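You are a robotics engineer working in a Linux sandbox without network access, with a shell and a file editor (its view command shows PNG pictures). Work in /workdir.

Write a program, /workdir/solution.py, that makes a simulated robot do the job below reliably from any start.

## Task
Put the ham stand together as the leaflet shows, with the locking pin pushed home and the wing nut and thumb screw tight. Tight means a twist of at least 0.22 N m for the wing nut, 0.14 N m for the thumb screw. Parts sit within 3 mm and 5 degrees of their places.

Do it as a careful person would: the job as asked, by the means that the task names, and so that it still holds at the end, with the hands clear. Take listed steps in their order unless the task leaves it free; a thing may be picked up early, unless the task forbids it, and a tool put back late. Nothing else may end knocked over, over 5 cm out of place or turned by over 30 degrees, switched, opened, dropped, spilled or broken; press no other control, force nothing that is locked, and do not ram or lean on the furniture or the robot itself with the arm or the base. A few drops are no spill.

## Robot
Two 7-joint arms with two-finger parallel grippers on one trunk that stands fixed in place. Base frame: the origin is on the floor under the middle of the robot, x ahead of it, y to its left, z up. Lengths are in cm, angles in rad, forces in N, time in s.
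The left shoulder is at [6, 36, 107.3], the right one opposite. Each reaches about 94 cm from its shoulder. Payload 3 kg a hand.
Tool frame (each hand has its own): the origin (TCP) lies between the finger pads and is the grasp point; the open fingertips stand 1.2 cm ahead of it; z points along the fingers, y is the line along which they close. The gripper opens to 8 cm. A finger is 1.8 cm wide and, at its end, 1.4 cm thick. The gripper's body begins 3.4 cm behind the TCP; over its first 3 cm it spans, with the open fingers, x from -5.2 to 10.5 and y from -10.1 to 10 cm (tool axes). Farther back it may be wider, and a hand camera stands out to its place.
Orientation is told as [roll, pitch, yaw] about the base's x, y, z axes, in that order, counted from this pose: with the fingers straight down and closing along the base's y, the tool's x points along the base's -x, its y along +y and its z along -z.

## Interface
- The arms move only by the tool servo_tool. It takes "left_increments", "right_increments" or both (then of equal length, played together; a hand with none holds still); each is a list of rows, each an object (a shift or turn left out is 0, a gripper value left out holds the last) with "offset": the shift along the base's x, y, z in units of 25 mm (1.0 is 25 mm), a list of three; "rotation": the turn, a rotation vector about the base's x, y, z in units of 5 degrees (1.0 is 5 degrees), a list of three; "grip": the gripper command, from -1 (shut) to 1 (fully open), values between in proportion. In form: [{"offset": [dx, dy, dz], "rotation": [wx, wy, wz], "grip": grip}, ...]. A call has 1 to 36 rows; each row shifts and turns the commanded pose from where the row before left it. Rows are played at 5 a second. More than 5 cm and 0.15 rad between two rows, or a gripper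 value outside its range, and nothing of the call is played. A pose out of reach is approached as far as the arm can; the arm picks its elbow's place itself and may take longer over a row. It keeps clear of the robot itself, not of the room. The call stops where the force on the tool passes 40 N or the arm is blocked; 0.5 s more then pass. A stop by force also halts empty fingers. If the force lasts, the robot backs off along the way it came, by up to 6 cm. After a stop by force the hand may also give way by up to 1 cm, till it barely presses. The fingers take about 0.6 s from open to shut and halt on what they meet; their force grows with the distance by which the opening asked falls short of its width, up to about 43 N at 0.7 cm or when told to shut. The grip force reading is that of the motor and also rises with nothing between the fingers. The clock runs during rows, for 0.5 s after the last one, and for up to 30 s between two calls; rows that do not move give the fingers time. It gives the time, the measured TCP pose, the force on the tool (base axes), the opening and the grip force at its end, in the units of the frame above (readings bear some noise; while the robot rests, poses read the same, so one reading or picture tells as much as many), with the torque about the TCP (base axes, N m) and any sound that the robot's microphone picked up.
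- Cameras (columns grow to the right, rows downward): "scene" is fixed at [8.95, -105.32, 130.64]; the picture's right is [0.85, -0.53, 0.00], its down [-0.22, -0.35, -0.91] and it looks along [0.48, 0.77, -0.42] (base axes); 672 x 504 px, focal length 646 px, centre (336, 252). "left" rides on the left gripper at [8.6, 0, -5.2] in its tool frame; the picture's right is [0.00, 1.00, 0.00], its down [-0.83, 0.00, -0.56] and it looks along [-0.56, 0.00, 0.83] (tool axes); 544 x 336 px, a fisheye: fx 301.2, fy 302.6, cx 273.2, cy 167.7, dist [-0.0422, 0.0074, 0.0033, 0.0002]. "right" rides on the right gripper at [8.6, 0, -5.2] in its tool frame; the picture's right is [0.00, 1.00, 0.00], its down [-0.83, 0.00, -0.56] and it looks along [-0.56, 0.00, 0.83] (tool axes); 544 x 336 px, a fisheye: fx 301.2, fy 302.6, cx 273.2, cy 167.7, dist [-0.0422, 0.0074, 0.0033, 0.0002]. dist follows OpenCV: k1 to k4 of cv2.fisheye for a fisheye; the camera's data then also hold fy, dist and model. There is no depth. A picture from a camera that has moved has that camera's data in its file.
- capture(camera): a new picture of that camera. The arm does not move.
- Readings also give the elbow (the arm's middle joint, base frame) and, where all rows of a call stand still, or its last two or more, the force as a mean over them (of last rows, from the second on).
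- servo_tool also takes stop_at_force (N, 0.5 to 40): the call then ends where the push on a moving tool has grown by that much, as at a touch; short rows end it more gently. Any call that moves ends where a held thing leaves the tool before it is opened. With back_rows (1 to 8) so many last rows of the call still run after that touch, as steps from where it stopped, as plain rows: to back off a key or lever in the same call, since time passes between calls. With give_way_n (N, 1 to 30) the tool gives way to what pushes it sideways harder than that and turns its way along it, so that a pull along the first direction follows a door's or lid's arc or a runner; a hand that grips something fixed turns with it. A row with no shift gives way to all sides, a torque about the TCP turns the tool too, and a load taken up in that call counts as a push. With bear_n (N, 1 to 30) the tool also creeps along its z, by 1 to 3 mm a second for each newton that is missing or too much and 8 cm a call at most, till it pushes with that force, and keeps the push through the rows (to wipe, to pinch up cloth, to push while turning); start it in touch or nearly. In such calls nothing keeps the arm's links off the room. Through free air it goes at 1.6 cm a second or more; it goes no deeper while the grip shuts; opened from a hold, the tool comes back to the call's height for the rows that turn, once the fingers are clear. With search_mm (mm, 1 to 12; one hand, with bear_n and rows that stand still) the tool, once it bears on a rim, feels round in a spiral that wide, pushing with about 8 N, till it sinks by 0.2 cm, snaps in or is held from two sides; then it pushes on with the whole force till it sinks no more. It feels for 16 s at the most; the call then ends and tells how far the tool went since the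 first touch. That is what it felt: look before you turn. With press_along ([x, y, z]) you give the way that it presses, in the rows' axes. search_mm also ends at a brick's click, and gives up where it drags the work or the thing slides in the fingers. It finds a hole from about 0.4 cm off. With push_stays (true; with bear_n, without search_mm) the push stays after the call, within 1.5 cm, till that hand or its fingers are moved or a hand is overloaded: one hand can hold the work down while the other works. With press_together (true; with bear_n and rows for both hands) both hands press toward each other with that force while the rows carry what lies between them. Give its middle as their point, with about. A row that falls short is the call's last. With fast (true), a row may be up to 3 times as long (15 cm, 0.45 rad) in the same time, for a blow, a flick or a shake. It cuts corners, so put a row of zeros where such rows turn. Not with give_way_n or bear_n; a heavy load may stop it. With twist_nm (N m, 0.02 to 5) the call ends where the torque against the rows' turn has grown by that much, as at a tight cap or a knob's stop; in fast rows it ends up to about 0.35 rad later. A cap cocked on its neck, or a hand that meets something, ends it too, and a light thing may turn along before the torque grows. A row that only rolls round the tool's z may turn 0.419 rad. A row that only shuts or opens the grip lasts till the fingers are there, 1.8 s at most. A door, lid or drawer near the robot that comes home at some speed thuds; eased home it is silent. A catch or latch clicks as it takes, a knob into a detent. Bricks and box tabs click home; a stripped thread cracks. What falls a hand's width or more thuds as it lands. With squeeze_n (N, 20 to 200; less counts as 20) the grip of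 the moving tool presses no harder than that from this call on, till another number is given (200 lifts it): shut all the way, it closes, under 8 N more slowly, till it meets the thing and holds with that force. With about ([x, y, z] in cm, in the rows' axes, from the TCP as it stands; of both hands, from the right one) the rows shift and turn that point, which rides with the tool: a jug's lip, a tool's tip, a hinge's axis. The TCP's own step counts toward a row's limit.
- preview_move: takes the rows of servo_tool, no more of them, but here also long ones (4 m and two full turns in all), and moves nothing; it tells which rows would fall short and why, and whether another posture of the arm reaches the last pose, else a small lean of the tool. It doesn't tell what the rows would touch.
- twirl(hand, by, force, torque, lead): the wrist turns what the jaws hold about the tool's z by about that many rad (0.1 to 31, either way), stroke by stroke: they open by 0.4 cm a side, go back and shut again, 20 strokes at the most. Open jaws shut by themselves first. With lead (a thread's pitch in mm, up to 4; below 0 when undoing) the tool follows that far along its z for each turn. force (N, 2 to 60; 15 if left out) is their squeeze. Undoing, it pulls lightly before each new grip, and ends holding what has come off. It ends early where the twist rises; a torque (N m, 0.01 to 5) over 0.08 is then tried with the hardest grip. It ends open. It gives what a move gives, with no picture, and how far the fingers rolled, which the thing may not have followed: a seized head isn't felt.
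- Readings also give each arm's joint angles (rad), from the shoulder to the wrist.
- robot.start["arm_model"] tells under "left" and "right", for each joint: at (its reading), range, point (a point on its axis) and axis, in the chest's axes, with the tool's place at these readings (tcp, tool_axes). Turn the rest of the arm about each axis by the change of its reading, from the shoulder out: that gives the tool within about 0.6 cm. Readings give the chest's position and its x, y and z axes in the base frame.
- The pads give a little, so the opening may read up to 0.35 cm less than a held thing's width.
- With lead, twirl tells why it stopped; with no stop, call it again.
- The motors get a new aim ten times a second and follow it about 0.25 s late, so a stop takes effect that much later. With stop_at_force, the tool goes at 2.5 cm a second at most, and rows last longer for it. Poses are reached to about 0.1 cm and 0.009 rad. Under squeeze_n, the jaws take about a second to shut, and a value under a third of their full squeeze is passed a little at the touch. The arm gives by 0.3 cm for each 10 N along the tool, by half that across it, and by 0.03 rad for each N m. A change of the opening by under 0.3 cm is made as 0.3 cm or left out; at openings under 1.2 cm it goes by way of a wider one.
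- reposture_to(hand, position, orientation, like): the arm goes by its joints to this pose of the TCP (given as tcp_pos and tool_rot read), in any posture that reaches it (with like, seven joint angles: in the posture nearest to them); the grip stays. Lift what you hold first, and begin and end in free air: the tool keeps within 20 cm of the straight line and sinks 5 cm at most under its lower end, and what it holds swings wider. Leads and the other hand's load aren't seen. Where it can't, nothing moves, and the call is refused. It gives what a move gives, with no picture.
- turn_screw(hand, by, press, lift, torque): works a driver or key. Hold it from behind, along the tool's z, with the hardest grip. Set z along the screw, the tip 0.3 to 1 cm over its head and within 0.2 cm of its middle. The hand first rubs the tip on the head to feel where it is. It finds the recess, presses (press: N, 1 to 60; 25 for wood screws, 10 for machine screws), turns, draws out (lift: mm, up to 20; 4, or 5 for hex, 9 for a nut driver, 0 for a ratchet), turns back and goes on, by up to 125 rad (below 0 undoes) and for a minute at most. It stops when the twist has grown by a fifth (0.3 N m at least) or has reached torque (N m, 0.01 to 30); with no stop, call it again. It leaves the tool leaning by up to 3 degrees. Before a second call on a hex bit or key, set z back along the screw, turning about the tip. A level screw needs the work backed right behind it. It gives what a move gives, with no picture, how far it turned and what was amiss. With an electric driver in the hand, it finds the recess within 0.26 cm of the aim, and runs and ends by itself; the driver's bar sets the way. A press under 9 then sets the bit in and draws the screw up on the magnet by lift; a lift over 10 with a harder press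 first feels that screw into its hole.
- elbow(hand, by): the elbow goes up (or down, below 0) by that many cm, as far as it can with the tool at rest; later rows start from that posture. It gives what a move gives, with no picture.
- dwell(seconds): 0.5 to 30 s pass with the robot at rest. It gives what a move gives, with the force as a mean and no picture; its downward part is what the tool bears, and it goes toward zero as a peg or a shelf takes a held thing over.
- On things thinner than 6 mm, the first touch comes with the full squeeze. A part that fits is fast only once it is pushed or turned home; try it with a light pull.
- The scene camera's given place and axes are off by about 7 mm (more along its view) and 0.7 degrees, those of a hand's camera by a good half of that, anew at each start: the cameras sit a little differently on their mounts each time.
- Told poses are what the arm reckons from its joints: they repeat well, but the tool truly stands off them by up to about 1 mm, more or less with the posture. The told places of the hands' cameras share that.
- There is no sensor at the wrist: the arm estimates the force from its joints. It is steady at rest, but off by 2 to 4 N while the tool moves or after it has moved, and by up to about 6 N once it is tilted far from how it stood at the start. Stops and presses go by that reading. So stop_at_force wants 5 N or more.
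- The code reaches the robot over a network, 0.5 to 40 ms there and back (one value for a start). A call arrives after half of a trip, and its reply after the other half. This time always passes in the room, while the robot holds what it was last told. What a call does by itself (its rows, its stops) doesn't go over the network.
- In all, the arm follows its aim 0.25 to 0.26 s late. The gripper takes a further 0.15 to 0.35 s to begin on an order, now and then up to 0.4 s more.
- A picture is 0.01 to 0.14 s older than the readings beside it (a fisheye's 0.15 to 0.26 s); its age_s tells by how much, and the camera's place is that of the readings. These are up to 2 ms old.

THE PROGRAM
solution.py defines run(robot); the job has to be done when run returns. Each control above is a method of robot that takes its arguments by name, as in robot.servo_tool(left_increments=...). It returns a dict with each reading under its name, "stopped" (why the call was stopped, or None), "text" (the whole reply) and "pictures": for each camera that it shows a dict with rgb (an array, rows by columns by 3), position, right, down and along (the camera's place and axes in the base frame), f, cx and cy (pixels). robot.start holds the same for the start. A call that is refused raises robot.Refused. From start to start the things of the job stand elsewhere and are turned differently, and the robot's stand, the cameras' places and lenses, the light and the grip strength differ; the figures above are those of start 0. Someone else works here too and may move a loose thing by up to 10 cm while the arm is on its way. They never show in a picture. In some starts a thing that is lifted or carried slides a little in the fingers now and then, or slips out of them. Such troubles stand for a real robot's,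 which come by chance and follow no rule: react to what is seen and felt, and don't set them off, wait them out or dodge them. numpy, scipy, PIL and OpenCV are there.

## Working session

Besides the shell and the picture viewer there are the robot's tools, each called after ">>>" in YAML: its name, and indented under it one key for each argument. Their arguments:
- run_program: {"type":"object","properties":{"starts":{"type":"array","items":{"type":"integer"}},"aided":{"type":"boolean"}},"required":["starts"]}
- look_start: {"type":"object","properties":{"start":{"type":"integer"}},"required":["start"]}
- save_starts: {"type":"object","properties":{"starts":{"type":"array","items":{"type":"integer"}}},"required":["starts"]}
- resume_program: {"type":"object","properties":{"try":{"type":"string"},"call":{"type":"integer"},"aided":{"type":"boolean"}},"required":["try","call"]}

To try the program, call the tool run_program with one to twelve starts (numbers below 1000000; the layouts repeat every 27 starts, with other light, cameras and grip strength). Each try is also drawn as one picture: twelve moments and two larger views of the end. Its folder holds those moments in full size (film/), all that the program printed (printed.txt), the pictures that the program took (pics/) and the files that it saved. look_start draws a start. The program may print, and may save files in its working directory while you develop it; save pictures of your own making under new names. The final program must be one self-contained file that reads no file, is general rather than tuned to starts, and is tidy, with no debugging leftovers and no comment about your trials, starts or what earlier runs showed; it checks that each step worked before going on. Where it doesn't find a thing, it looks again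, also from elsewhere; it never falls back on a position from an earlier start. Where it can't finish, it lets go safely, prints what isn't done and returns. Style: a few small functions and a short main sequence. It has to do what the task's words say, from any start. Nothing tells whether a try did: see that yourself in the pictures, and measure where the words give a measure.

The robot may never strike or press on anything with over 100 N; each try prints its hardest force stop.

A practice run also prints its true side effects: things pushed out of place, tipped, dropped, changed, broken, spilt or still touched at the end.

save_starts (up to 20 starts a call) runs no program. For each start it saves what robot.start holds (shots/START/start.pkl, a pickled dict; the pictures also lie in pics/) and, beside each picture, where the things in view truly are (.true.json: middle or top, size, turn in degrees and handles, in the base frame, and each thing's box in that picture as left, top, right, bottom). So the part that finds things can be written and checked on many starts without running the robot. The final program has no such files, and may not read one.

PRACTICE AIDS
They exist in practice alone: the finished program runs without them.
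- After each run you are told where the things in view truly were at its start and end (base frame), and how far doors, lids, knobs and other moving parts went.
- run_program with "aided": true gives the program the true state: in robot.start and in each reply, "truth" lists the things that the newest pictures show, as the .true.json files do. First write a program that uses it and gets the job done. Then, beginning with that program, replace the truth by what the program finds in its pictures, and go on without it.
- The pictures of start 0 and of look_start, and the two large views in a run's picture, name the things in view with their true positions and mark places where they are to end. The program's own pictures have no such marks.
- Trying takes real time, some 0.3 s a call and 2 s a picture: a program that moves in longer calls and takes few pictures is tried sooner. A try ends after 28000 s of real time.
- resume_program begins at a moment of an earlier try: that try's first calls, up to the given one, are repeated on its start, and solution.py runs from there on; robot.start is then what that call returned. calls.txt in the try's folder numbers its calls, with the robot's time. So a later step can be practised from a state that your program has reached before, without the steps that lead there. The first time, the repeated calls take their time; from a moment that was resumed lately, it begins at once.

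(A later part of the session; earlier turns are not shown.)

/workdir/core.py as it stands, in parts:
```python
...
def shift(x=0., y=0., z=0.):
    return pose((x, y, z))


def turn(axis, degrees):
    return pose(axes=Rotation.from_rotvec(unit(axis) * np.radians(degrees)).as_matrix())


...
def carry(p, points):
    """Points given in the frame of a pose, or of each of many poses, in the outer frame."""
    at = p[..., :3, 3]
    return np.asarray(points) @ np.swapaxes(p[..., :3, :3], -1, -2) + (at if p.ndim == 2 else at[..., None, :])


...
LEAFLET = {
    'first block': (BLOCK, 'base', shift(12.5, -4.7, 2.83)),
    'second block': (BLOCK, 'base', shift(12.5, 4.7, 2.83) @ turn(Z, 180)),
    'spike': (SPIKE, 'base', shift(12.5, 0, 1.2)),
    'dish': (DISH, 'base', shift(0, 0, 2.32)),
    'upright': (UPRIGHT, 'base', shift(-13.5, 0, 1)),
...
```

>>> run_program:
  starts: [380,382,383,386,388,391,392,394,395,397,398,400]

```text
start 380: the program ran to its end; ended at 1857 s after 786 calls; force stops 0; side effects: none; picture: runs/053_start380/film.png
truly, at the start (base frame, cm): ham stand base middle [67.2, -17.7, 83.5], turned 92.0 degrees; upright arm middle [77.8, 29.6, 92.4], turned 104.0 degrees; locking pin middle [60.6, 17.0, 83.2], turned -90.0 degrees; cradle block middle [76.4, 17.5, 83.6], turned -90.0 degrees; cradle block middle [76.4, 9.5, 83.6], turned -90.0 degrees; steel spike middle [69.5, 7.5, 82.9], turned -90.0 degrees; drip dish middle [58.7, 32.5, 82.4], turned -90.0 degrees; hoof collar middle [67.0, 26.5, 85.3], turned -90.0 degrees; brass washer middle [58.5, 11.3, 82.4], turned -90.0 degrees; wing nut middle [52.8, 11.1, 81.1], turned -179.0 degrees; thumb screw middle [63.0, 7.5, 82.5], turned -90.0 degrees; ham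 stand parts board middle [66.5, 22.0, 81.7], turned -90.0 degrees; coffee pot middle [64.0, 53.0, 90.0], turned -40.0 degrees; ball of churro dough middle [85.8, -29.7, 82.2], turned 180.0 degrees; ripe tomato middle [84.7, 13.0, 82.4], turned -150.0 degrees
truly, at the end (base frame, cm): ham stand base middle [58.0, -16.4, 83.5], turned 85.0 degrees; upright arm middle [57.1, -27.5, 92.0], turned 84.0 degrees; locking pin middle [59.4, -30.1, 85.2], turned 85.0 degrees; cradle block middle [54.5, -3.5, 84.3], turned -95.0 degrees; cradle block middle [63.7, -4.3, 84.3], turned 85.0 degrees; steel spike middle [59.1, -4.0, 83.5], turned 25.0 degrees; drip dish middle [58.0, -16.4, 83.3], turned -95.0 degrees; hoof collar middle [57.1, -27.5, 104.9], turned 86.0 degrees; brass washer middle [56.8, -30.4, 101.7], turned -155.0 degrees; wing nut middle [56.8, -30.4, 103.0], turned 64.0 degrees; thumb screw middle [57.3, -24.4, 108.6], turned 145.0 degrees; coffee pot middle [64.0, 53.0, 90.0], turned -40.0 degrees; leaflet middle [67.6, -62.7, 93.3], turned -86.0 degrees
Trouble: the collar has slipped out
The ham stand is together.

start 382: the program ran to its end; ended at 2053 s after 950 calls; force stops 0; side effects: none; picture: runs/053_start382/film.png
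truly, at the start (base frame, cm): ham stand base middle [60.0, -12.5, 83.5], turned 91.0 degrees; upright arm middle [75.0, 37.1, 92.4], turned -90.0 degrees; locking pin middle [60.6, 22.0, 83.2], turned -90.0 degrees; cradle block middle [76.4, 22.5, 83.6], turned -90.0 degrees; cradle block middle [76.4, 14.5, 83.6], turned -90.0 degrees; steel spike middle [69.5, 12.5, 82.9], turned -90.0 degrees; drip dish middle [58.7, 37.5, 82.4], turned -90.0 degrees; hoof collar middle [67.0, 31.5, 85.3], turned -90.0 degrees; brass washer middle [58.5, 16.2, 82.4], turned -90.0 degrees; wing nut middle [54.9, 16.8, 82.1], turned 94.0 degrees; thumb screw middle [63.0, 12.5, 82.5], turned -90.0 degrees; ham stand parts board middle [66.5, 27.0, 81.7], turned -90.0 degrees; coffee pot middle [64.0, 58.0, 90.0], turned -40.0 degrees
truly, at the end (base frame, cm): ham stand base middle [57.3, -11.7, 83.5], turned 90.0 degrees; upright arm middle [57.4, -22.9, 92.0], turned 90.0 degrees; locking pin middle [59.9, -25.2, 85.2], turned 90.0 degrees; cradle block middle [52.6, 0.8, 84.3], turned -90.0 degrees; cradle block middle [61.8, 0.8, 84.3], turned 90.0 degrees; steel spike middle [57.2, 0.8, 83.5], turned 71.0 degrees; drip dish middle [57.2, -11.8, 83.3], turned -90.0 degrees; hoof collar middle [57.4, -22.9, 104.9], turned 89.0 degrees; brass washer middle [57.4, -25.8, 101.7], turned 35.0 degrees; wing nut middle [57.4, -25.8, 103.0], turned 62.0 degrees; thumb screw middle [57.5, -19.8, 108.6], turned 52.0 degrees; coffee pot middle [64.0, 58.0, 90.0], turned -40.0 degrees; leaflet middle [65.5, -58.0, 93.3], turned -95.0 degrees
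Trouble: the thumb screw does not go down
Trouble: the spike is not in its place
The ham stand is together.

start 383: the program ran to its end; ended at 1382 s after 611 calls; force stops 0; side effects: none; picture: runs/053_start383/film.png
truly, at the start (base frame, cm): ham stand base middle [69.1, -25.3, 83.5], turned -89.0 degrees; upright arm middle [80.0, 27.1, 92.4], turned -90.0 degrees; locking pin middle [65.7, 12.0, 83.2], turned -90.0 degrees; cradle block middle [81.4, 12.5, 83.6], turned -90.0 degrees; cradle block middle [81.4, 4.5, 83.6], turned -90.0 degrees; steel spike middle [74.5, 2.5, 82.9], turned -90.0 degrees; drip dish middle [59.9, 24.1, 82.4], turned 103.0 degrees; hoof collar middle [72.0, 21.5, 85.3], turned -90.0 degrees; brass washer middle [63.5, 6.2, 82.4], turned -90.0 degrees; wing nut middle [75.4, 9.8, 82.1], turned -43.0 degrees; thumb screw middle [68.0, 2.5, 82.5], turned -90.0 degrees; ham stand parts board middle [71.5, 17.0, 81.7], turned -90.0 degrees; coffee pot middle [69.0, 48.0, 90.0], turned -40.0 degrees; ripe tomato middle [89.7, 8.0, 82.4], turned -150.0 degrees
truly, at the end (base frame, cm): ham stand base middle [69.1, -25.3, 83.5], turned -89.0 degrees; upright arm middle [68.9, -14.1, 92.0], turned -90.0 degrees; locking pin middle [66.4, -11.8, 85.2], turned -90.0 degrees; cradle block middle [73.9, -37.7, 84.3], turned 91.0 degrees; cradle block middle [64.8, -37.8, 84.3], turned -89.0 degrees; steel spike middle [69.4, -37.8, 83.5], turned 151.0 degrees; drip dish middle [69.1, -25.4, 83.3], turned 91.0 degrees; hoof collar middle [68.9, -14.1, 104.9], turned -89.0 degrees; brass washer middle [68.9, -11.1, 101.7], turned 165.0 degrees; wing nut middle [68.9, -11.2, 103.0], turned -37.0 degrees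; thumb screw middle [69.0, -17.2, 108.6], turned 91.0 degrees; coffee pot middle [69.0, 48.0, 90.0], turned -40.0 degrees
The ham stand is together.

start 386: the program ran to its end; ended at 1800 s after 794 calls; force stops 0; side effects: none; picture: runs/053_start386/film.png
truly, at the start (base frame, cm): ham stand base middle [71.8, -19.3, 83.5], turned -91.0 degrees; upright arm middle [76.5, 27.7, 92.4], turned 44.0 degrees; locking pin middle [60.6, 17.0, 83.2], turned -90.0 degrees; cradle block middle [76.4, 17.5, 83.6], turned -90.0 degrees; cradle block middle [76.4, 9.5, 83.6], turned -90.0 degrees; steel spike middle [69.5, 7.5, 82.9], turned -90.0 degrees; drip dish middle [58.7, 32.5, 82.4], turned -90.0 degrees; hoof collar middle [67.0, 26.5, 85.3], turned -90.0 degrees; brass washer middle [58.5, 11.3, 82.4], turned -90.0 degrees; wing nut middle [71.1, 19.5, 82.1], turned 176.0 degrees; thumb screw middle [55.6, -6.9, 81.1], turned 174.0 degrees; ham stand parts board middle [66.5, 22.0, 81.7], turned -90.0 degrees; coffee pot middle [64.0, 53.0, 90.0], turned -40.0 degrees; ripe tomato middle [84.7, 13.0, 82.4], turned -150.0 degrees; ripe tomato middle [90.1, 20.2, 82.5], turned -120.0 degrees; clay dish on the table middle [90.0, 31.0, 81.8], turned 180.0 degrees
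truly, at the end (base frame, cm): ham stand base middle [71.9, -19.3, 83.5], turned -92.0 degrees; upright arm middle [72.1, -8.1, 92.0], turned -92.0 degrees; locking pin middle [69.7, -5.7, 85.2], turned -92.0 degrees; cradle block middle [76.1, -31.9, 84.3], turned 88.0 degrees; cradle block middle [66.9, -31.7, 84.3], turned -92.0 degrees; steel spike middle [71.5, -31.7, 83.5], turned 149.0 degrees; drip dish middle [71.9, -19.3, 83.3], turned -91.0 degrees; hoof collar middle [72.1, -8.1, 104.9], turned -93.0 degrees; brass washer middle [72.3, -5.2, 101.7], turned -35.0 degrees; wing nut middle [72.3, -5.2, 103.0], turned -48.0 degrees; thumb screw middle [72.0, -11.2, 108.6], turned -165.0 degrees; coffee pot middle [64.0, 53.0, 90.0], turned -40.0 degrees; leaflet middle [65.1, -63.1, 93.3], turned -97.0 degrees
truly, parts that move: churro maker crank turns from 0 (shut) to 360 (open) degrees: 0 at the start, 0 to 0 on the way, 0 at the end
Trouble: the thumb screw does not go down
The ham stand is together.

start 388: the program ran to its end; ended at 1868 s after 852 calls; force stops 0; side effects: none; picture: runs/053_start388/film.png
truly, at the start (base frame, cm): ham stand base middle [72.8, -15.0, 83.5], turned -91.0 degrees; upright arm middle [80.0, 37.1, 92.4], turned -90.0 degrees; locking pin middle [65.6, 22.0, 83.2], turned -90.0 degrees; cradle block middle [81.4, 22.5, 83.6], turned -90.0 degrees; cradle block middle [81.4, 14.5, 83.6], turned -90.0 degrees; steel spike middle [74.5, 12.5, 82.9], turned -90.0 degrees; drip dish middle [63.7, 37.5, 82.4], turned -90.0 degrees; hoof collar middle [72.0, 31.5, 85.3], turned -90.0 degrees; brass washer middle [63.5, 16.2, 82.4], turned -90.0 degrees; wing nut middle [63.0, 27.5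, 82.5], turned 0.0 degrees; thumb screw middle [58.0, 7.9, 81.5], turned -147.0 degrees; ball of churro dough middle [90.8, -24.7, 82.2], turned 180.0 degrees; small clay dish middle [95.0, -5.0, 81.8], turned 180.0 degrees; ball of churro dough middle [98.0, -24.7, 82.3], turned -180.0 degrees
truly, at the end (base frame, cm): ham stand base middle [72.8, -15.0, 83.5], turned -91.0 degrees; upright arm middle [72.9, -3.8, 92.0], turned -91.0 degrees; locking pin middle [70.5, -1.4, 85.2], turned -92.0 degrees; cradle block middle [77.3, -27.5, 84.3], turned 89.0 degrees; cradle block middle [68.1, -27.4, 84.3], turned -91.0 degrees; steel spike middle [72.7, -27.5, 83.5], turned 87.0 degrees; drip dish middle [72.8, -15.0, 83.3], turned 89.0 degrees; hoof collar middle [72.9, -3.8, 104.9], turned -93.0 degrees; brass washer middle [73.0, -0.9, 101.7], turned 7.0 degrees; wing nut middle [73.0, -0.9, 103.0], turned 5.0 degrees; thumb screw middle [72.7, -6.9, 108.6], turned -122.0 degrees; coffee pot middle [69.0, 58.0, 90.0], turned -40.0 degrees; leaflet middle [69.6, -58.3, 93.3], turned -89.0 degrees
Trouble: the second block has slipped out
The ham stand is together.

start 391: the program ran to its end; ended at 1473 s after 639 calls; force stops 0; side effects: none; picture: runs/053_start391/film.png
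truly, at the start (base frame, cm): ham stand base middle [65.3, -13.1, 83.5], turned -96.0 degrees; upright arm middle [76.3, 34.7, 92.4], turned 79.0 degrees; locking pin middle [60.7, 22.0, 83.2], turned -90.0 degrees; cradle block middle [76.4, 22.5, 83.6], turned -90.0 degrees; cradle block middle [76.4, 14.5, 83.6], turned -90.0 degrees; steel spike middle [69.5, 12.5, 82.9], turned -90.0 degrees; drip dish middle [58.7, 37.5, 82.4], turned -90.0 degrees; hoof collar middle [67.0, 31.5, 85.3], turned -90.0 degrees; brass washer middle [58.5, 16.2, 82.4], turned -90.0 degrees; wing nut middle [64.8, 17.2, 82.1], turned -175.0 degrees; thumb screw middle [63.0, 12.5, 82.5], turned -90.0 degrees; ham stand parts board middle [66.5, 27.0, 81.7], turned -90.0 degrees; coffee pot middle [64.0, 58.0, 90.0], turned -40.0 degrees; ball of churro dough middle [85.8, -24.7, 82.2], turned 180.0 degrees; small clay dish middle [90.0, -5.0, 81.8], turned 180.0 degrees; ball of churro dough middle [93.0, -24.8, 82.3], turned -180.0 degrees
truly, at the end (base frame, cm): ham stand base middle [65.1, -13.0, 83.5], turned -96.0 degrees; upright arm middle [66.1, -1.9, 92.0], turned -97.0 degrees; locking pin middle [63.9, 0.7, 85.2], turned -97.0 degrees; cradle block middle [68.4, -25.9, 84.3], turned 84.0 degrees; cradle block middle [59.2, -25.0, 84.3], turned -95.0 degrees; steel spike middle [63.8, -25.5, 83.5], turned -126.0 degrees; drip dish middle [65.1, -13.0, 83.3], turned -95.0 degrees; hoof collar middle [66.2, -1.9, 104.9], turned -95.0 degrees; brass washer middle [66.5, 1.1, 101.7], turned 144.0 degrees; wing nut middle [66.5, 1.0, 103.0], turned -72.0 degrees; thumb screw middle [65.9, -4.9, 108.6], turned -126.0 degrees; coffee pot middle [64.0, 58.0, 90.0],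 turned -40.0 degrees; leaflet middle [66.1, -59.9, 93.3], turned -84.0 degrees
The ham stand is together.

start 392: the program ran to its end; ended at 2032 s after 961 calls; force stops 0; side effects: none; picture: runs/053_start392/film.png
truly, at the start (base frame, cm): ham stand base middle [65.4, -29.8, 83.5], turned -82.0 degrees; upright arm middle [80.0, 22.1, 92.4], turned -90.0 degrees; locking pin middle [65.7, 7.0, 83.2], turned -90.0 degrees; cradle block middle [81.4, 7.5, 83.6], turned -90.0 degrees; cradle block middle [81.4, -0.5, 83.6], turned -90.0 degrees; steel spike middle [74.5, -2.5, 82.9], turned -90.0 degrees; drip dish middle [61.0, 20.3, 82.4], turned 7.0 degrees; hoof collar middle [72.0, 16.5, 85.3], turned -90.0 degrees; brass washer middle [63.5, 1.2, 82.4], turned -90.0 degrees; wing nut middle [57.7, 4.4, 81.1], turned -101.0 degrees; thumb screw middle [58.2, -4.3, 81.6], turned -159.0 degrees; ham stand parts board middle [71.5, 12.0, 81.7], turned -90.0 degrees; coffee pot middle [69.0, 43.0, 90.0], turned -40.0 degrees
truly, at the end (base frame, cm): ham stand base middle [65.5, -29.7, 83.5], turned -82.0 degrees; upright arm middle [63.9, -18.7, 92.0], turned -83.0 degrees; locking pin middle [61.2, -16.7, 85.2], turned -83.0 degrees; cradle block middle [71.8, -41.4, 84.3], turned 98.0 degrees; cradle block middle [62.6, -42.7, 84.3], turned -83.0 degrees; steel spike middle [67.2, -42.1, 83.5], turned -171.0 degrees; drip dish middle [65.5, -29.7, 83.3], turned 98.0 degrees; hoof collar middle [64.0, -18.6, 104.9], turned -81.0 degrees; brass washer middle [63.6, -15.7, 101.7], turned 36.0 degrees; wing nut middle [63.6, -15.7, 103.0], turned -59.0 degrees; thumb screw middle [64.5, -21.6, 108.6], turned -86.0 degrees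; coffee pot middle [69.0, 43.0, 90.0], turned -40.0 degrees
Trouble: the first block does not go down
The ham stand is together.

start 394: the program ran to its end; ended at 1489 s after 669 calls; force stops 0; side effects: none; picture: runs/053_start394/film.png
truly, at the start (base frame, cm): ham stand base middle [72.3, -22.9, 83.5], turned -90.0 degrees; upright arm middle [80.0, 27.1, 92.4], turned -90.0 degrees; locking pin middle [65.7, 12.0, 83.2], turned -90.0 degrees; cradle block middle [81.4, 12.5, 83.6], turned -90.0 degrees; cradle block middle [81.4, 4.5, 83.6], turned -90.0 degrees; steel spike middle [74.5, 2.5, 82.9], turned -90.0 degrees; drip dish middle [63.7, 27.5, 82.4], turned -90.0 degrees; hoof collar middle [72.0, 21.5, 85.3], turned -90.0 degrees; brass washer middle [63.5, 6.2, 82.4], turned -90.0 degrees; wing nut middle [65.4, 18.5, 82.1], turned -113.0 degrees; thumb screw middle [68.0, 2.5, 82.5], turned -90.0 degrees; coffee pot middle [69.0, 48.0, 90.0], turned -40.0 degrees; ham stand parts board middle [71.5, 17.0, 81.7], turned -90.0 degrees; ball of churro dough middle [90.8, -34.7, 82.2], turned 180.0 degrees; small clay dish middle [95.0, -15.0, 81.8], turned 180.0 degrees; ball of churro dough middle [98.0, -34.8, 82.3], turned -180.0 degrees
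truly, at the end (base frame, cm): ham stand base middle [72.1, -22.9, 83.5], turned -90.0 degrees; upright arm middle [72.1, -11.7, 92.0], turned -91.0 degrees; locking pin middle [69.6, -9.3, 85.2], turned -91.0 degrees; cradle block middle [76.6, -35.4, 84.3], turned 90.0 degrees; cradle block middle [67.4, -35.4, 84.3], turned -91.0 degrees; steel spike middle [72.0, -35.3, 83.5], turned 150.0 degrees; drip dish middle [72.1, -22.8, 83.3], turned 90.0 degrees; hoof collar middle [72.2, -11.7, 104.9], turned -89.0 degrees; brass washer middle [72.2, -8.7, 101.7], turned 150.0 degrees; wing nut middle [72.2, -8.8, 103.0], turned 8.0 degrees; thumb screw middle [72.2, -14.7, 108.6], turned 29.0 degrees; coffee pot middle [69.0, 48.0, 90.0], turned -40.0 degrees
The ham stand is together.

start 395: the program ran to its end; ended at 1514 s after 668 calls; force stops 0; side effects: none; picture: runs/053_start395/film.png
truly, at the start (base frame, cm): ham stand base middle [69.1, -13.9, 83.5], turned -92.0 degrees; upright arm middle [80.0, 37.1, 92.4], turned -90.0 degrees; locking pin middle [65.6, 22.0, 83.2], turned -90.0 degrees; cradle block middle [81.4, 22.5, 83.6], turned -90.0 degrees; cradle block middle [81.4, 14.5, 83.6], turned -90.0 degrees; steel spike middle [58.1, 11.3, 82.3], turned 123.0 degrees; drip dish middle [63.7, 37.5, 82.4], turned -90.0 degrees; hoof collar middle [72.0, 31.5, 85.3], turned -90.0 degrees; brass washer middle [63.5, 16.2, 82.4], turned -90.0 degrees; wing nut middle [75.6, 15.5, 82.1], turned 172.0 degrees; thumb screw middle [68.0, 12.5, 82.5], turned -90.0 degrees; ham stand parts board middle [71.5, 27.0, 81.7], turned -90.0 degrees; coffee pot middle [69.0, 58.0, 90.0], turned -40.0 degrees
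truly, at the end (base frame, cm): ham stand base middle [68.9, -13.9, 83.5], turned -92.0 degrees; upright arm middle [69.2, -2.8, 92.0], turned -92.0 degrees; locking pin middle [66.7, -0.3, 85.2], turned -92.0 degrees; cradle block middle [73.2, -26.6, 84.3], turned 88.0 degrees; cradle block middle [64.0, -26.3, 84.3], turned -92.0 degrees; steel spike middle [68.6, -26.5, 83.5], turned -118.0 degrees; drip dish middle [68.9, -13.9, 83.3], turned 88.0 degrees; hoof collar middle [69.1, -2.7, 104.9], turned -95.0 degrees; brass washer middle [69.3, 0.2, 101.7], turned -2.0 degrees; wing nut middle [69.3, 0.2, 103.0], turned -60.0 degrees; thumb screw middle [68.9, -5.8, 108.6], turned 116.0 degrees; coffee pot middle [69.0, 58.0, 90.0], turned -40.0 degrees
The ham stand is together.

start 397: the program ran to its end; ended at 1870 s after 871 calls; force stops 0; side effects: none; picture: runs/053_start397/film.png
truly, at the start (base frame, cm): ham stand base middle [76.6, -18.6, 83.5], turned -92.0 degrees; upright arm middle [85.0, 32.1, 92.4], turned -90.0 degrees; locking pin middle [70.7, 17.0, 83.2], turned -90.0 degrees; cradle block middle [86.4, 17.5, 83.6], turned -90.0 degrees; cradle block middle [86.4, 9.5, 83.6], turned -90.0 degrees; steel spike middle [79.5, 7.5, 82.9], turned -90.0 degrees; drip dish middle [68.7, 32.5, 82.4], turned -90.0 degrees; hoof collar middle [77.0, 26.5, 85.3], turned -90.0 degrees; brass washer middle [68.5, 11.2, 82.4], turned -90.0 degrees; wing nut middle [79.9, 12.8, 82.1], turned -14.0 degrees; thumb screw middle [73.0, 7.5, 82.5], turned -90.0 degrees; coffee pot middle [74.0, 53.0, 90.0], turned -40.0 degrees; ham stand parts board middle [76.5, 22.0, 81.7], turned -90.0 degrees
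truly, at the end (base frame, cm): ham stand base middle [67.8, -17.8, 83.5], turned -87.0 degrees; upright arm middle [67.3, -6.7, 92.0], turned -88.0 degrees; locking pin middle [64.7, -4.4, 85.2], turned -88.0 degrees; cradle block middle [73.0, -30.1, 84.3], turned 93.0 degrees; cradle block middle [63.8, -30.5, 84.3], turned -88.0 degrees; steel spike middle [68.4, -30.2, 83.5], turned -140.0 degrees; drip dish middle [67.9, -17.8, 83.3], turned -88.0 degrees; hoof collar middle [67.3, -6.6, 104.9], turned -86.0 degrees; brass washer middle [67.2, -3.7, 101.7], turned 179.0 degrees; wing nut middle [67.2, -3.7, 103.0], turned -40.0 degrees; thumb screw middle [67.5, -9.7, 108.6], turned 34.0 degrees
Trouble: the collar is not where it was
The ham stand is together.

start 398: the program ran to its end; ended at 1317 s after 590 calls; force stops 0; side effects: none; picture: runs/053_start398/film.png
truly, at the start (base frame, cm): ham stand base middle [63.6, -33.5, 83.5], turned -81.0 degrees; upright arm middle [75.0, 17.1, 92.4], turned -90.0 degrees; locking pin middle [60.7, 2.0, 83.2], turned -90.0 degrees; cradle block middle [76.4, 2.5, 83.6], turned -90.0 degrees; cradle block middle [76.4, -5.5, 83.6], turned -90.0 degrees; steel spike middle [69.5, -7.5, 82.9], turned -90.0 degrees; drip dish middle [54.7, 12.4, 82.4], turned 103.0 degrees; hoof collar middle [67.4, 16.4, 85.3], turned -82.0 degrees; brass washer middle [58.5, -3.8, 82.4], turned -90.0 degrees; wing nut middle [71.0, 2.4, 82.1], turned 158.0 degrees; thumb screw middle [63.0, -7.5, 82.5], turned -90.0 degrees; ham stand parts board middle [66.5, 7.0, 81.7], turned -90.0 degrees; coffee pot middle [64.0, 38.0, 90.0], turned -40.0 degrees; clay dish on the table middle [90.0,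 16.0, 81.8], turned 180.0 degrees; ripe tomato middle [84.7, -2.0, 82.4], turned -150.0 degrees; ripe tomato middle [90.1, 5.2, 82.5], turned -120.0 degrees
truly, at the end (base frame, cm): ham stand base middle [63.8, -33.5, 83.5], turned -82.0 degrees; upright arm middle [62.1, -22.5, 92.0], turned -83.0 degrees; locking pin middle [59.3, -20.5, 85.2], turned -82.0 degrees; cradle block middle [70.2, -45.3, 84.3], turned 98.0 degrees; cradle block middle [61.1, -46.6, 84.3], turned -81.0 degrees; steel spike middle [65.6, -45.9, 83.5], turned -142.0 degrees; drip dish middle [63.8, -33.5, 83.3], turned -82.0 degrees; hoof collar middle [62.2, -22.5, 104.9], turned -80.0 degrees; brass washer middle [61.8, -19.5, 101.7], turned 38.0 degrees; wing nut middle [61.7, -19.6, 103.0], turned -37.0 degrees; thumb screw middle [62.7, -25.5, 108.6], turned -79.0 degrees; coffee pot middle [64.0, 38.0, 90.0], turned -40.0 degrees
The ham stand is together.

start 400: the program ran to its end; ended at 1571 s after 664 calls; force stops 0; side effects: none; picture: runs/053_start400/film.png
truly, at the start (base frame, cm): ham stand base middle [68.6, -13.3, 83.5], turned 104.0 degrees; upright arm middle [75.0, 37.1, 92.4], turned -90.0 degrees; locking pin middle [60.6, 22.0, 83.2], turned -90.0 degrees; cradle block middle [76.4, 22.5, 83.6], turned -90.0 degrees; cradle block middle [76.4, 14.5, 83.6], turned -90.0 degrees; steel spike middle [69.5, 12.5, 82.9], turned -90.0 degrees; drip dish middle [55.9, 31.7, 82.4], turned 178.0 degrees; hoof collar middle [67.0, 31.5, 85.3], turned -90.0 degrees; brass washer middle [58.5, 16.2, 82.4], turned -90.0 degrees; wing nut middle [76.1, 29.0, 82.1], turned 171.0 degrees; thumb screw middle [63.0, 12.5, 82.5], turned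 -90.0 degrees; ham stand parts board middle [66.5, 27.0, 81.7], turned -90.0 degrees; coffee pot middle [64.0, 58.0, 90.0], turned -40.0 degrees; ball of churro dough middle [85.8, -24.7, 82.2], turned 180.0 degrees; small clay dish middle [90.0, -5.0, 81.8], turned 180.0 degrees
truly, at the end (base frame, cm): ham stand base middle [58.0, -11.9, 83.5], turned 88.0 degrees; upright arm middle [57.6, -23.0, 92.0], turned 87.0 degrees; locking pin middle [60.0, -25.5, 85.2], turned 87.0 degrees; cradle block middle [54.0, 0.8, 84.3], turned -92.0 degrees; cradle block middle [63.1, 0.4, 84.3], turned 88.0 degrees; steel spike middle [58.6, 0.6, 83.5], turned 87.0 degrees; drip dish middle [58.0, -11.9, 83.3], turned 88.0 degrees; hoof collar middle [57.6, -23.0, 104.9], turned 88.0 degrees; brass washer middle [57.5, -26.0, 101.7], turned -2.0 degrees; wing nut middle [57.5, -25.9, 103.0], turned 81.0 degrees; thumb screw middle [57.7, -19.9, 108.6], turned 57.0 degrees; coffee pot middle [64.0, 58.0, 90.0], turned -40.0 degrees; leaflet middle [64.6, -59.9, 93.3], turned -88.0 degrees
The ham stand is together.
```

```bash
cd /workdir; ls runs/053_start382; cat > chk.py <<'E'
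"true end positions (pasted from the run reply) against the leaflet's places"
import sys,numpy as np
from core import *
order=['base','upright','pin','b','b','spike','dish','collar','washer','wing nut','thumb screw']
def check(rows):
  for s,v in rows.items():
    v=np.array(v,float).reshape(11,4); P={}
    # the base's heading from its two far-apart parts (the told one is whole degrees)
    d=v[1,:2]-v[5,:2]; yaw=np.degrees(np.arctan2(-d[1],-d[0]))
    P['base']=shift(v[0,0],v[0,1],80)@turn(Z,yaw); out=[]
    for n,(k,r,pl) in LEAFLET.items(): P[n]=P[r]@pl
    for n,(k,r,pl) in LEAFLET.items():
        want=carry(P[n],k.middle); c=[i for i,o in enumerate(order) if o==n or o=='b' and 'block' in n]
        i=min(c,key=lambda i:np.linalg.norm(v[i,:3]-want)); e=np.linalg.norm(v[i,:3]-want)*10
        ref=v[1,3] if n=='collar' else v[0,3]
        a=(v[i,3]-ref+90)%180-90 if n in('upright','collar','pin') or 'block' in n else 0
        out.append((n[:3],e,a))
    print(s,' '.join('%s %.1f%s'%(n,e,'/%+d°'%a if a else '') for n,e,a in out),'| worst %.1f mm %d°'%(max(o[1] for o in out),max(abs(o[2]) for o in out)))
E
cat > c53.py <<'E'
from chk import check
check({
380:[58.0,-16.4,83.5,85,57.1,-27.5,92,84,59.4,-30.1,85.2,85,54.5,-3.5,84.3,-95,63.7,-4.3,84.3,85,59.1,-4,83.5,25,58,-16.4,83.3,-95,57.1,-27.5,104.9,86,56.8,-30.4,101.7,0,56.8,-30.4,103,0,57.3,-24.4,108.6,0],
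382:[57.3,-11.7,83.5,90,57.4,-22.9,92,90,59.9,-25.2,85.2,90,52.6,.8,84.3,-90,61.8,.8,84.3,90,57.2,.8,83.5,0,57.2,-11.8,83.3,0,57.4,-22.9,104.9,89,57.4,-25.8,101.7,0,57.4,-25.8,103,0,57.5,-19.8,108.6,0],
383:[69.1,-25.3,83.5,-89,68.9,-14.1,92,-90,66.4,-11.8,85.2,-90,73.9,-37.7,84.3,91,64.8,-37.8,84.3,-89,69.4,-37.8,83.5,0,69.1,-25.4,83.3,0,68.9,-14.1,104.9,-89,68.9,-11.1,101.7,0,68.9,-11.2,103,0,69,-17.2,108.6,0],
386:[71.9,-19.3,83.5,-92,72.1,-8.1,92,-92,69.7,-5.7,85.2,-92,76.1,-31.9,84.3,88,66.9,-31.7,84.3,-92,71.5,-31.7,83.5,0,71.9,-19.3,83.3,0,72.1,-8.1,104.9,-93,72.3,-5.2,101.7,0,72.3,-5.2,103,0,72,-11.2,108.6,0],
388:[72.8,-15,83.5,-91,72.9,-3.8,92,-91,70.5,-1.4,85.2,-92,77.3,-27.5,84.3,89,68.1,-27.4,84.3,-91,72.7,-27.5,83.5,0,72.8,-15,83.3,0,72.9,-3.8,104.9,-93,73,-.9,101.7,0,73,-.9,103,0,72.7,-6.9,108.6,0],
391:[65.1,-13,83.5,-96,66.1,-1.9,92,-97,63.9,.7,85.2,-97,68.4,-25.9,84.3,84,59.2,-25,84.3,-95,63.8,-25.5,83.5,0,65.1,-13,83.3,0,66.2,-1.9,104.9,-95,66.5,1.1,101.7,0,66.5,1,103,0,65.9,-4.9,108.6,0],
392:[65.5,-29.7,83.5,-82,63.9,-18.7,92,-83,61.2,-16.7,85.2,-83,71.8,-41.4,84.3,98,62.6,-42.7,84.3,-83,67.2,-42.1,83.5,0,65.5,-29.7,83.3,0,64,-18.6,104.9,-81,63.6,-15.7,101.7,0,63.6,-15.7,103,0,64.5,-21.6,108.6,0],
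394:[72.1,-22.9,83.5,-90,72.1,-11.7,92,-91,69.6,-9.3,85.2,-91,76.6,-35.4,84.3,90,67.4,-35.4,84.3,-91,72,-35.3,83.5,0,72.1,-22.8,83.3,0,72.2,-11.7,104.9,-89,72.2,-8.7,101.7,0,72.2,-8.8,103,0,72.2,-14.7,108.6,0],
395:[68.9,-13.9,83.5,-92,69.2,-2.8,92,-92,66.7,-.3,85.2,-92,73.2,-26.6,84.3,88,64,-26.3,84.3,-92,68.6,-26.5,83.5,0,68.9,-13.9,83.3,0,69.1,-2.7,104.9,-95,69.3,.2,101.7,0,69.3,.2,103,0,68.9,-5.8,108.6,0],
397:[67.8,-17.8,83.5,-87,67.3,-6.7,92,-88,64.7,-4.4,85.2,-88,73,-30.1,84.3,93,63.8,-30.5,84.3,-88,68.4,-30.2,83.5,0,67.9,-17.8,83.3,0,67.3,-6.6,104.9,-86,67.2,-3.7,101.7,0,67.2,-3.7,103,0,67.5,-9.7,108.6,0],
398:[63.8,-33.5,83.5,-82,62.1,-22.5,92,-83,59.3,-20.5,85.2,-82,70.2,-45.3,84.3,98,61.1,-46.6,84.3,-81,65.6,-45.9,83.5,0,63.8,-33.5,83.3,0,62.2,-22.5,104.9,-80,61.8,-19.5,101.7,0,61.7,-19.6,103,0,62.7,-25.5,108.6,0],
400:[58,-11.9,83.5,88,57.6,-23,92,87,60,-25.5,85.2,87,54,.8,84.3,-92,63.1,.4,84.3,88,58.6,.6,83.5,0,58,-11.9,83.3,0,57.6,-23,104.9,88,57.5,-26,101.7,0,57.5,-25.9,103,0,57.7,-19.9,108.6,0]})
E
python c53.py
```

```text
calls.txt
film
film.png
pics
printed.txt
solution.py
380 fir 0.8 sec 0.6 spi 0.7 dis 0.2 upr 0.8/-1° pin 0.5 col 0.7/+2° was 1.1 win 0.8 thu 0.7 | worst 1.1 mm 2°
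382 fir 0.5 sec 0.5 spi 0.1 dis 1.4 upr 0.8 pin 0.4 col 0.7/-1° was 1.0 win 0.6 thu 1.3 | worst 1.4 mm 1°
383 fir 1.0 sec 0.5 spi 0.4 dis 1.0 upr 0.9/-1° pin 1.2/-1° col 0.8/+1° was 1.7 win 1.1 thu 0.7 | worst 1.7 mm 1°
386 fir 1.0 sec 0.7 spi 1.3 dis 0.2 upr 1.2 pin 0.5 col 1.1/-1° was 1.1 win 0.7 thu 1.1 | worst 1.3 mm 1°
388 fir 0.6 sec 0.5 spi 0.1 dis 0.2 upr 0.8 pin 1.3/-1° col 0.7/-2° was 1.3 win 1.0 thu 1.7 | worst 1.7 mm 2°
391 fir 1.3/+1° sec 0.6 spi 1.1 dis 0.2 upr 1.0/-1° pin 0.2/-1° col 0.5/+2° was 1.2 win 0.8 thu 0.4 | worst 1.3 mm 2°
392 fir 1.1/-1° sec 0.4 spi 0.5 dis 0.2 upr 0.9/-1° pin 0.8/-1° col 1.0/+2° was 1.3 win 1.0 thu 1.5 | worst 1.5 mm 2°
394 fir 0.7/-1° sec 0.4 spi 1.1 dis 1.0 upr 0.9/-1° pin 1.0/-1° col 0.9/+2° was 1.5 win 0.7 thu 1.2 | worst 1.5 mm 2°
395 fir 0.3 sec 1.0 spi 1.1 dis 0.2 upr 0.8 pin 0.5 col 1.1/-3° was 1.1 win 0.7 thu 2.1 | worst 2.1 mm 3°
397 fir 0.2/-1° sec 0.5 spi 0.9 dis 1.0 upr 0.8/-1° pin 0.6/-1° col 0.8/+2° was 1.2 win 0.9 thu 0.8 | worst 1.2 mm 2°
398 fir 0.6/+1° sec 1.2 spi 0.6 dis 0.2 upr 0.9/-1° pin 0.2 col 0.8/+3° was 1.4 win 0.8 thu 1.0 | worst 1.4 mm 3°
400 fir 0.2 sec 0.6 spi 0.7 dis 0.2 upr 1.0/-1° pin 0.5/-1° col 1.0/+1° was 1.4 win 1.4 thu 1.0 | worst 1.4 mm 1°
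```

View /workdir/runs/053_start382/film.png

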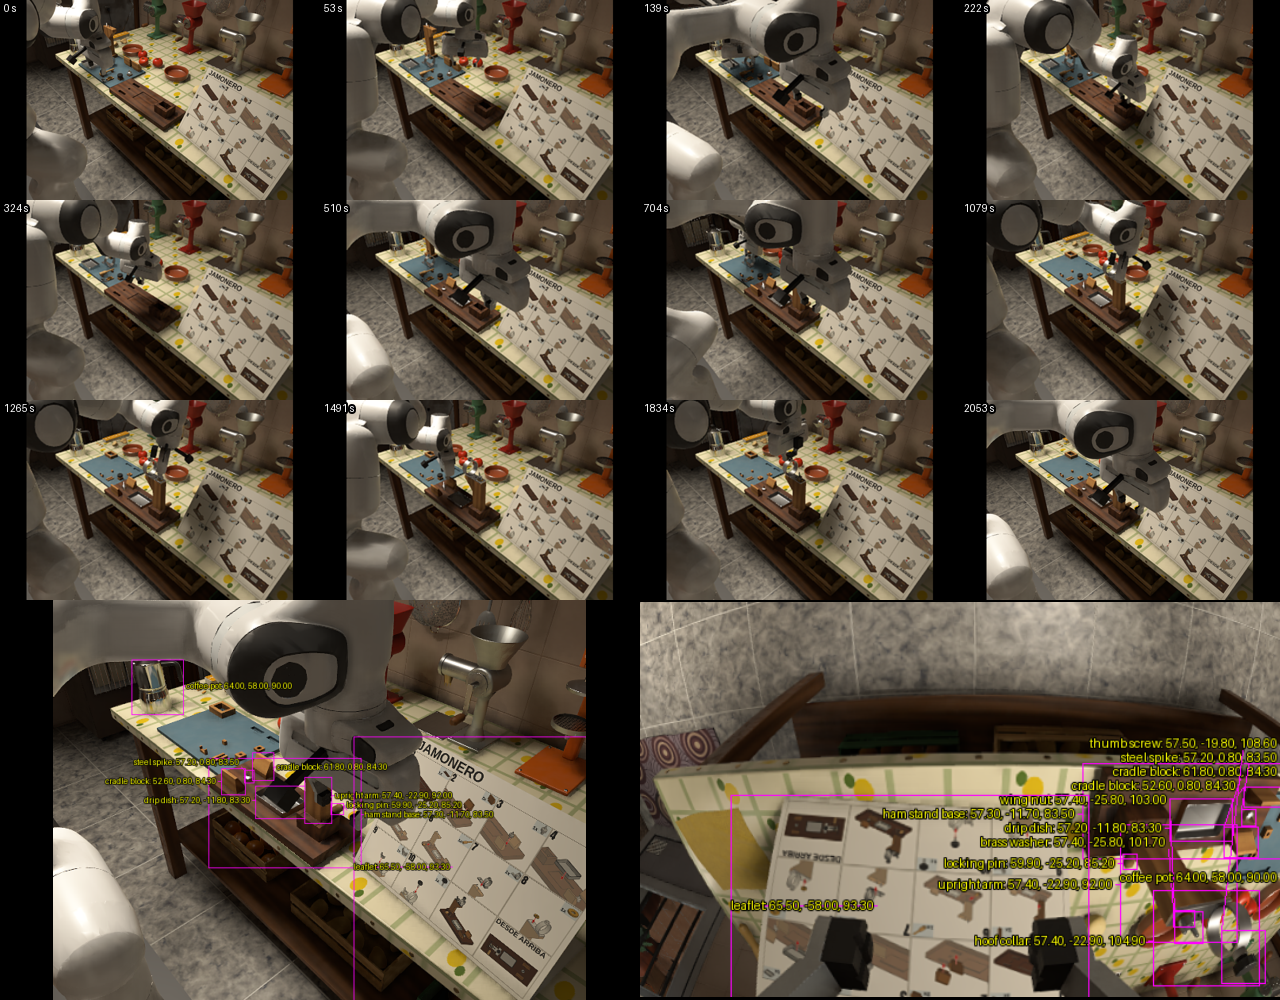

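```bash
cd /workdir; cat pl.py; echo; cat pw.py; echo; cat pf.py; ls runs/053_start382/pics | wc -l; ls runs/053_start382/pics | tail -4
```

```text
"pl.py RUN FROM TO: the pictures of a final try with call, clock, camera place and the tool's tilt"
import sys,glob,json,numpy as np
R='/workdir/runs/'+sys.argv[1]
F=sorted(glob.glob(R+'/pics/*.json'),key=lambda f:int(f.split('/')[-1].split('_')[0]))[3:]
C=[l.split() for l in open(R+'/calls.txt')]; cap=[c for c in C if c[3]=='capture']; out=[]
for i,(f,c) in enumerate(zip(F,cap)):
    j=json.load(open(f)); p,a,d=(np.array(j[k]) for k in('position','along','down')); z=.83*a-.56*d; x=-.56*a-.83*d; t=p-8.6*x+5.2*z
    if len(sys.argv)==2:
        if p[0]<37 and p[2]>123 and 'left' in f: out.append('%d(c%s)'%(i,c[0]))
    elif int(sys.argv[2])<=i<int(sys.argv[3]): out.append('%d c%s %s%s t%.0f%s'%(i,c[0],f.split('_')[-1][0],t.round(1),np.degrees(np.arccos(-z[2]/np.linalg.norm(z))),'\n' if len(out)%3==2 else ' |'))
print(*out)

"pw.py RUN '[ids]' [width] [x0 y0 x1 y1]: chosen pictures of a final try"
import sys,glob,cv2,numpy as np
F=sorted(glob.glob('/workdir/runs/%s/pics/*.png'%sys.argv[1]),key=lambda f:int(f.split('/')[-1].split('_')[0]))[3:]
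w=int(sys.argv[3]) if len(sys.argv)>3 else 400; x0,y0,x1,y1=map(int,sys.argv[4:8]) if len(sys.argv)>4 else (0,0,544,336); ims=[]
for i in eval(sys.argv[2]):
    im=cv2.resize(cv2.imread(F[i])[y0:y1,x0:x1],(w,w*(y1-y0)//(x1-x0)),interpolation=cv2.INTER_AREA); cv2.putText(im,'%d %s'%(i,F[i].split('_')[-1][0]),(3,14),0,.5,(0,0,255),1); ims.append(im)
n=1600//w; ims+=[ims[0]*0]*(-len(ims)%n)
cv2.imwrite('/tmp/a.png',np.vstack([np.hstack(ims[k:k+n]) for k in range(0,len(ims),n)]))

"views from a final try's pictures"
import glob,json,cv2,numpy as np,types
from core import *
class A: pass
MOUNT=pose((8.6,0,-5.2),Rotation.from_matrix(np.c_[(0,1,0),(-.83,0,-.56),(-.56,0,.83)]).as_matrix())
ARMS={}
def pview(run,i,width=8):
    f=sorted(glob.glob('/workdir/runs/%s/pics/*.png'%run),key=lambda f:int(f.split('/')[-1].split('_')[0]))[3:][i]
    j=json.load(open(f[:-3]+'json')); j['rgb']=cv2.imread(f)[...,::-1]; side=f.split('_')[-1][:-4]
    a=ARMS.setdefault(side,A()); a.side=side; a.width=width; a.mount=getattr(a,'mount',MOUNT); a.note=lambda r:r
    a.tool=pose(j['position'],Rotation.from_matrix(np.c_[j['right'],j['down'],j['along']]).as_matrix())@inv(MOUNT)
    a.robot=types.SimpleNamespace(dwell=lambda **k:0,capture=lambda **k:{'pictures':{side:j}})
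    return View(a)
def draw(v,things):
    im=np.ascontiguousarray(v.lens['rgb'][...,::-1]); im=cv2.resize(np.uint8(255*(im/255)**.7),None,fx=1.45,fy=1.45)
    for t in things:
        for p in v.outline(t,things)[1]: cv2.circle(im,tuple(int(x) for x in (p+.5)*1.45),1,(0,255,0),-1)
    return im
334
995_right.json
995_right.png
999_right.json
999_right.png
```

```bash
cd /workdir; python pl.py 053_start382; python pl.py 053_start382 100 170; python pl.py 053_start386
```

```text
0(c4) 24(c87) 105(c698) 120(c748) 152(c914)
100 c660 r[ 57.4 -19.6 114. ] t2 | 101 c663 r[ 57.4 -19.8 113.1] t2 | 102 c676 r[63.  12.6 87.9] t2
 103 c679 r[63.  12.6 87.1] t2 | 104 c690 r[63.2 12.6 87.8] t1 | 105 c698 l[ 44.   22.9 120. ] t0
 106 c700 r[ 44.  -25.1 120.1] t0 | 107 c704 l[ 67.   26.9 101.7] t15 | 108 c707 l[ 69.   31.1 101.1] t0
 109 c710 l[ 71.2  25.4 101.2] t0 | 110 c713 l[61.7 35.3 99.2] t15 | 111 c717 r[ 56.9  -6.  102. ] t30
 112 c720 r[ 66.4 -11.4 100.8] t15 | 113 c724 r[ 53.9  -9.6 102.5] t0 | 114 c727 r[ 48.5 -12.3 100.7] t15
 115 c730 r[ 59.6 -28.5 112.7] t15 | 116 c733 r[ 57.9 -25.2 113.1] t0 | 117 c735 r[ 57.9 -25.2 113.1] t0
 118 c738 r[54.   1.9 92.3] t15 | 119 c741 r[58.  -0.  93.1] t0 | 120 c748 l[ 44.   23.2 120. ] t0
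 121 c750 r[ 43.9 -24.8 120.1] t0 | 122 c754 l[ 66.9  26.7 101.8] t15 | 123 c757 l[ 65.7  22.1 101.1] t0
 124 c760 l[ 68.7  31.1 101.2] t1 | 125 c763 l[ 71.   25.3 101.2] t0 | 126 c767 r[ 58.7  -6.1 102. ] t30
 127 c770 r[ 66.1 -11.4 100.8] t15 | 128 c774 r[ 53.9  -9.6 102.5] t1 | 129 c777 r[ 48.4 -12.3 100.8] t15
 130 c781 l[56.6 -2.3 92.3] t15 | 131 c784 l[56.6  1.  92.9] t0 | 132 c788 l[57.9  0.9 92.9] t0
 133 c793 r[ 58.2 -26.1 113.2] t1 | 134 c796 r[ 57.5 -29.3 112.6] t15 | 135 c800 r[57.1  3.4 88.5] t23
 136 c812 r[57.9  2.3 88.7] t23 | 137 c816 r[57.8 -3.8 89.5] t45 | 138 c819 r[57.8 -3.7 86.9] t45
 139 c825 r[60.3 -3.9 88.4] t45 | 140 c829 r[57.3 -3.8 90. ] t1 | 141 c838 r[57.2 -3.9 89.3] t1
 142 c841 r[57.1  0.7 87. ] t3 | 143 c844 r[57.1  0.7 86.1] t1 | 144 c853 r[57.2  0.7 88.3] t1
 145 c857 r[62.8 12.5 87.8] t1 | 146 c869 r[62.8 12.5 87.9] t1 | 147 c872 r[ 57.2 -19.7 114. ] t3
 148 c875 r[ 57.3 -19.8 113.2] t0 | 149 c884 r[ 57.3 -19.8 114.6] t1 | 150 c888 r[ 57.3 -19.8 113.9] t0
 151 c910 r[ 57.6 -19.9 113.5] t1 | 152 c914 l[ 44.1  22.7 120. ] t0 | 153 c916 r[ 44.  -25.3 120.1] t0
 154 c920 l[ 66.9  26.7 101.7] t15 | 155 c923 l[ 68.9  31.1 101.2] t0 | 156 c926 l[ 71.   25.2 101.2] t1
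 157 c929 l[61.6 35.3 99.3] t15 | 158 c933 r[ 56.8  -6.  102.1] t30 | 159 c936 r[ 66.1 -11.4 100.8] t15
 160 c940 r[ 53.8  -9.6 102.5] t0 | 161 c943 r[ 47.9 -20.3 104.7] t15 | 162 c946 r[ 51.6 -19.4 117. ] t30
 163 c949 r[ 57.6 -19.1 118.8] t0 |
0(c4) 108(c643) 130(c758)
```

```bash
cd /workdir; python pw.py 053_start382 '[100,101,113,117,118,119,131,132,135,141,144,148]' 400
```

```text
(no output)
```

View /tmp/a.png

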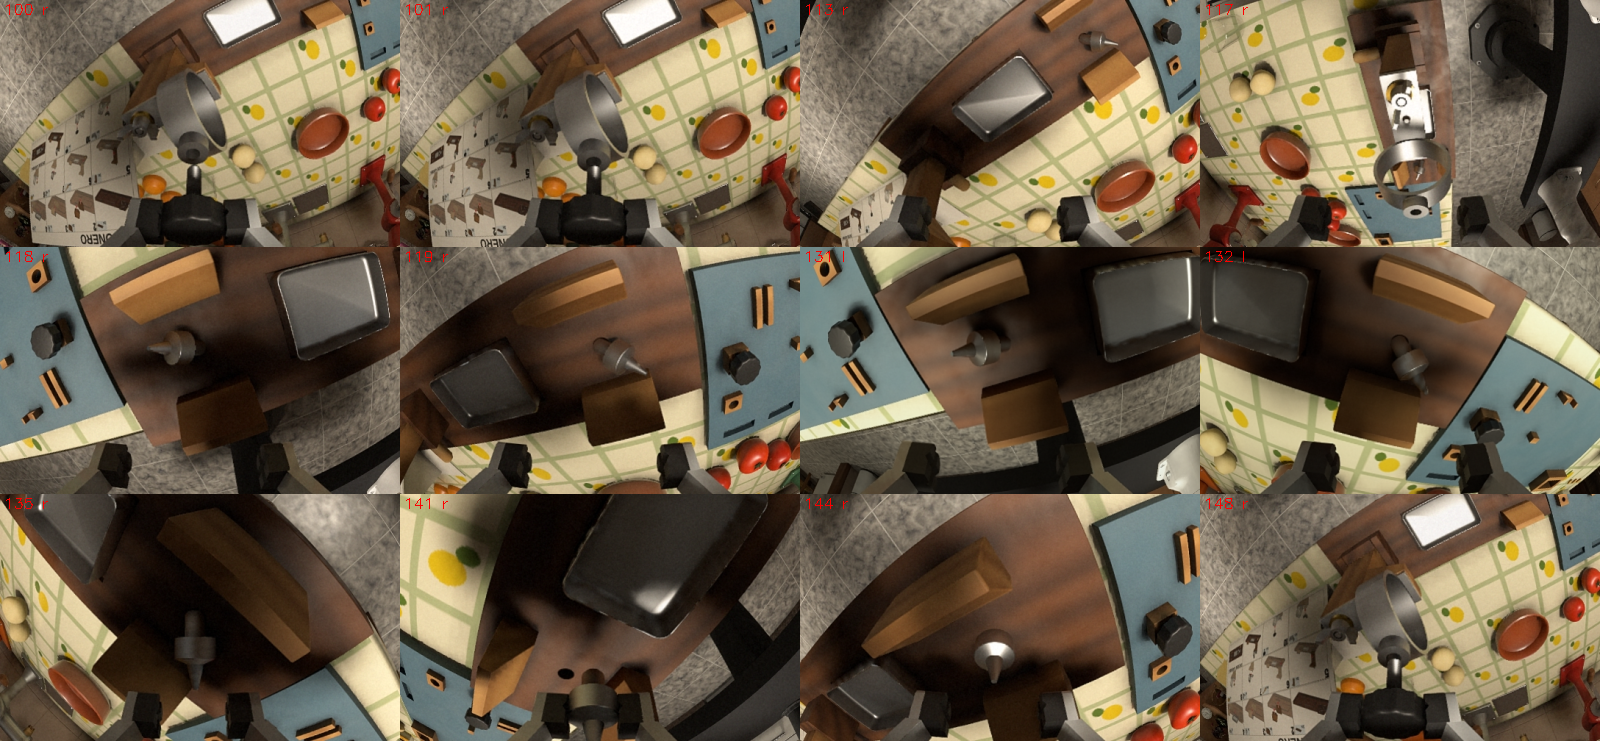

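```bash
cd /workdir; python pl.py 053_start382 48 100
```

```text
48 c205 l[57.2  0.8 86.9] t0 | 49 c208 l[57.2  0.6 86.1] t1 | 50 c216 l[57.1  0.6 88.2] t1
 51 c220 l[58.8 37.4 86.7] t1 | 52 c228 l[58.9 37.4 86.8] t1 | 53 c231 l[ 57.3 -11.7  85.9] t1
 54 c234 l[ 57.5 -11.8  85. ] t1 | 55 c245 l[ 57.5 -11.8  87.6] t1 | 56 c249 l[ 75.   37.  105.4] t15
 57 c258 l[ 75.   38.3 104.1] t15 | 58 c262 l[ 57.8 -24.3 107.3] t15 | 59 c265 l[ 57.7 -24.3 106.5] t15
 60 c277 l[ 57.7 -23.  104.8] t15 | 61 c283 r[56.4 21.9 87.3] t30 | 62 c295 r[58.4 22.  87.1] t31
 63 c300 l[ 59.9 -13.   98.7] t30 | 64 c302 r[ 69.2 -24.9  85.6] t30 | 65 c304 l[ 59.9 -13.   98.7] t30
 66 c307 r[ 68.2 -25.   85.6] t30 | 67 c309 l[ 59.9 -13.   98.7] t30 | 68 c336 l[ 51.4 -25.5  88.9] t30
 69 c342 l[ 65.3 -16.5  97.6] t30 | 70 c345 l[ 65.7 -17.6 104.7] t15 | 71 c350 l[68.  28.4 91.9] t15
 72 c361 l[67.1 28.5 92. ] t14 | 73 c365 l[ 57.3 -19.9 111.4] t15 | 74 c368 l[ 57.4 -19.8 111.1] t10
 75 c378 l[ 56.7 -19.7 111.8] t11 | 76 c384 r[58.6 16.1 86.8] t1 | 77 c395 r[58.4 16.2 86.6] t1
 78 c399 r[ 57.3 -25.9 105.6] t2 | 79 c402 r[ 57.3 -25.7 104.7] t2 | 80 c410 r[ 57.3 -25.6 106.1] t2
 81 c415 l[56.8 16.9 86.2] t28 | 82 c427 l[55.2 16.7 86.6] t28 | 83 c432 l[ 56.5 -26.  105.2] t90
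 84 c435 l[ 56.3 -26.1 104.3] t90 | 85 c447 l[ 53.1 -26.8 103.1] t90 | 86 c454 r[ 57.7 -26.3 107.4] t10
 87 c461 r[ 57.8 -26.3 107.8] t10 | 88 c465 r[ 57.7 -26.2 107.4] t10 | 89 c532 r[ 57.7 -26.2 107.1] t10
 90 c536 r[ 59.2 -26.6 106. ] t32 | 91 c571 r[ 58.9 -27.6 106.6] t32 | 92 c575 r[ 59.3 -26.5 106. ] t32
 93 c610 r[ 58.9 -27.6 106.5] t32 | 94 c614 r[ 57.8 -26.3 106.6] t10 | 95 c623 r[ 57.7 -26.2 107. ] t10
 96 c627 r[ 57.1 -26.8 106.5] t16 | 97 c644 r[ 57.  -26.9 107. ] t16 | 98 c648 r[63.  12.4 87.9] t1
 99 c657 r[62.8 12.5 87.9] t0 |
```

```bash
cd /workdir; python pw.py 053_start382 '[47,48,49,50,53,55,60,63,70,80,98,99]' 400
```

```text
(no output)
```

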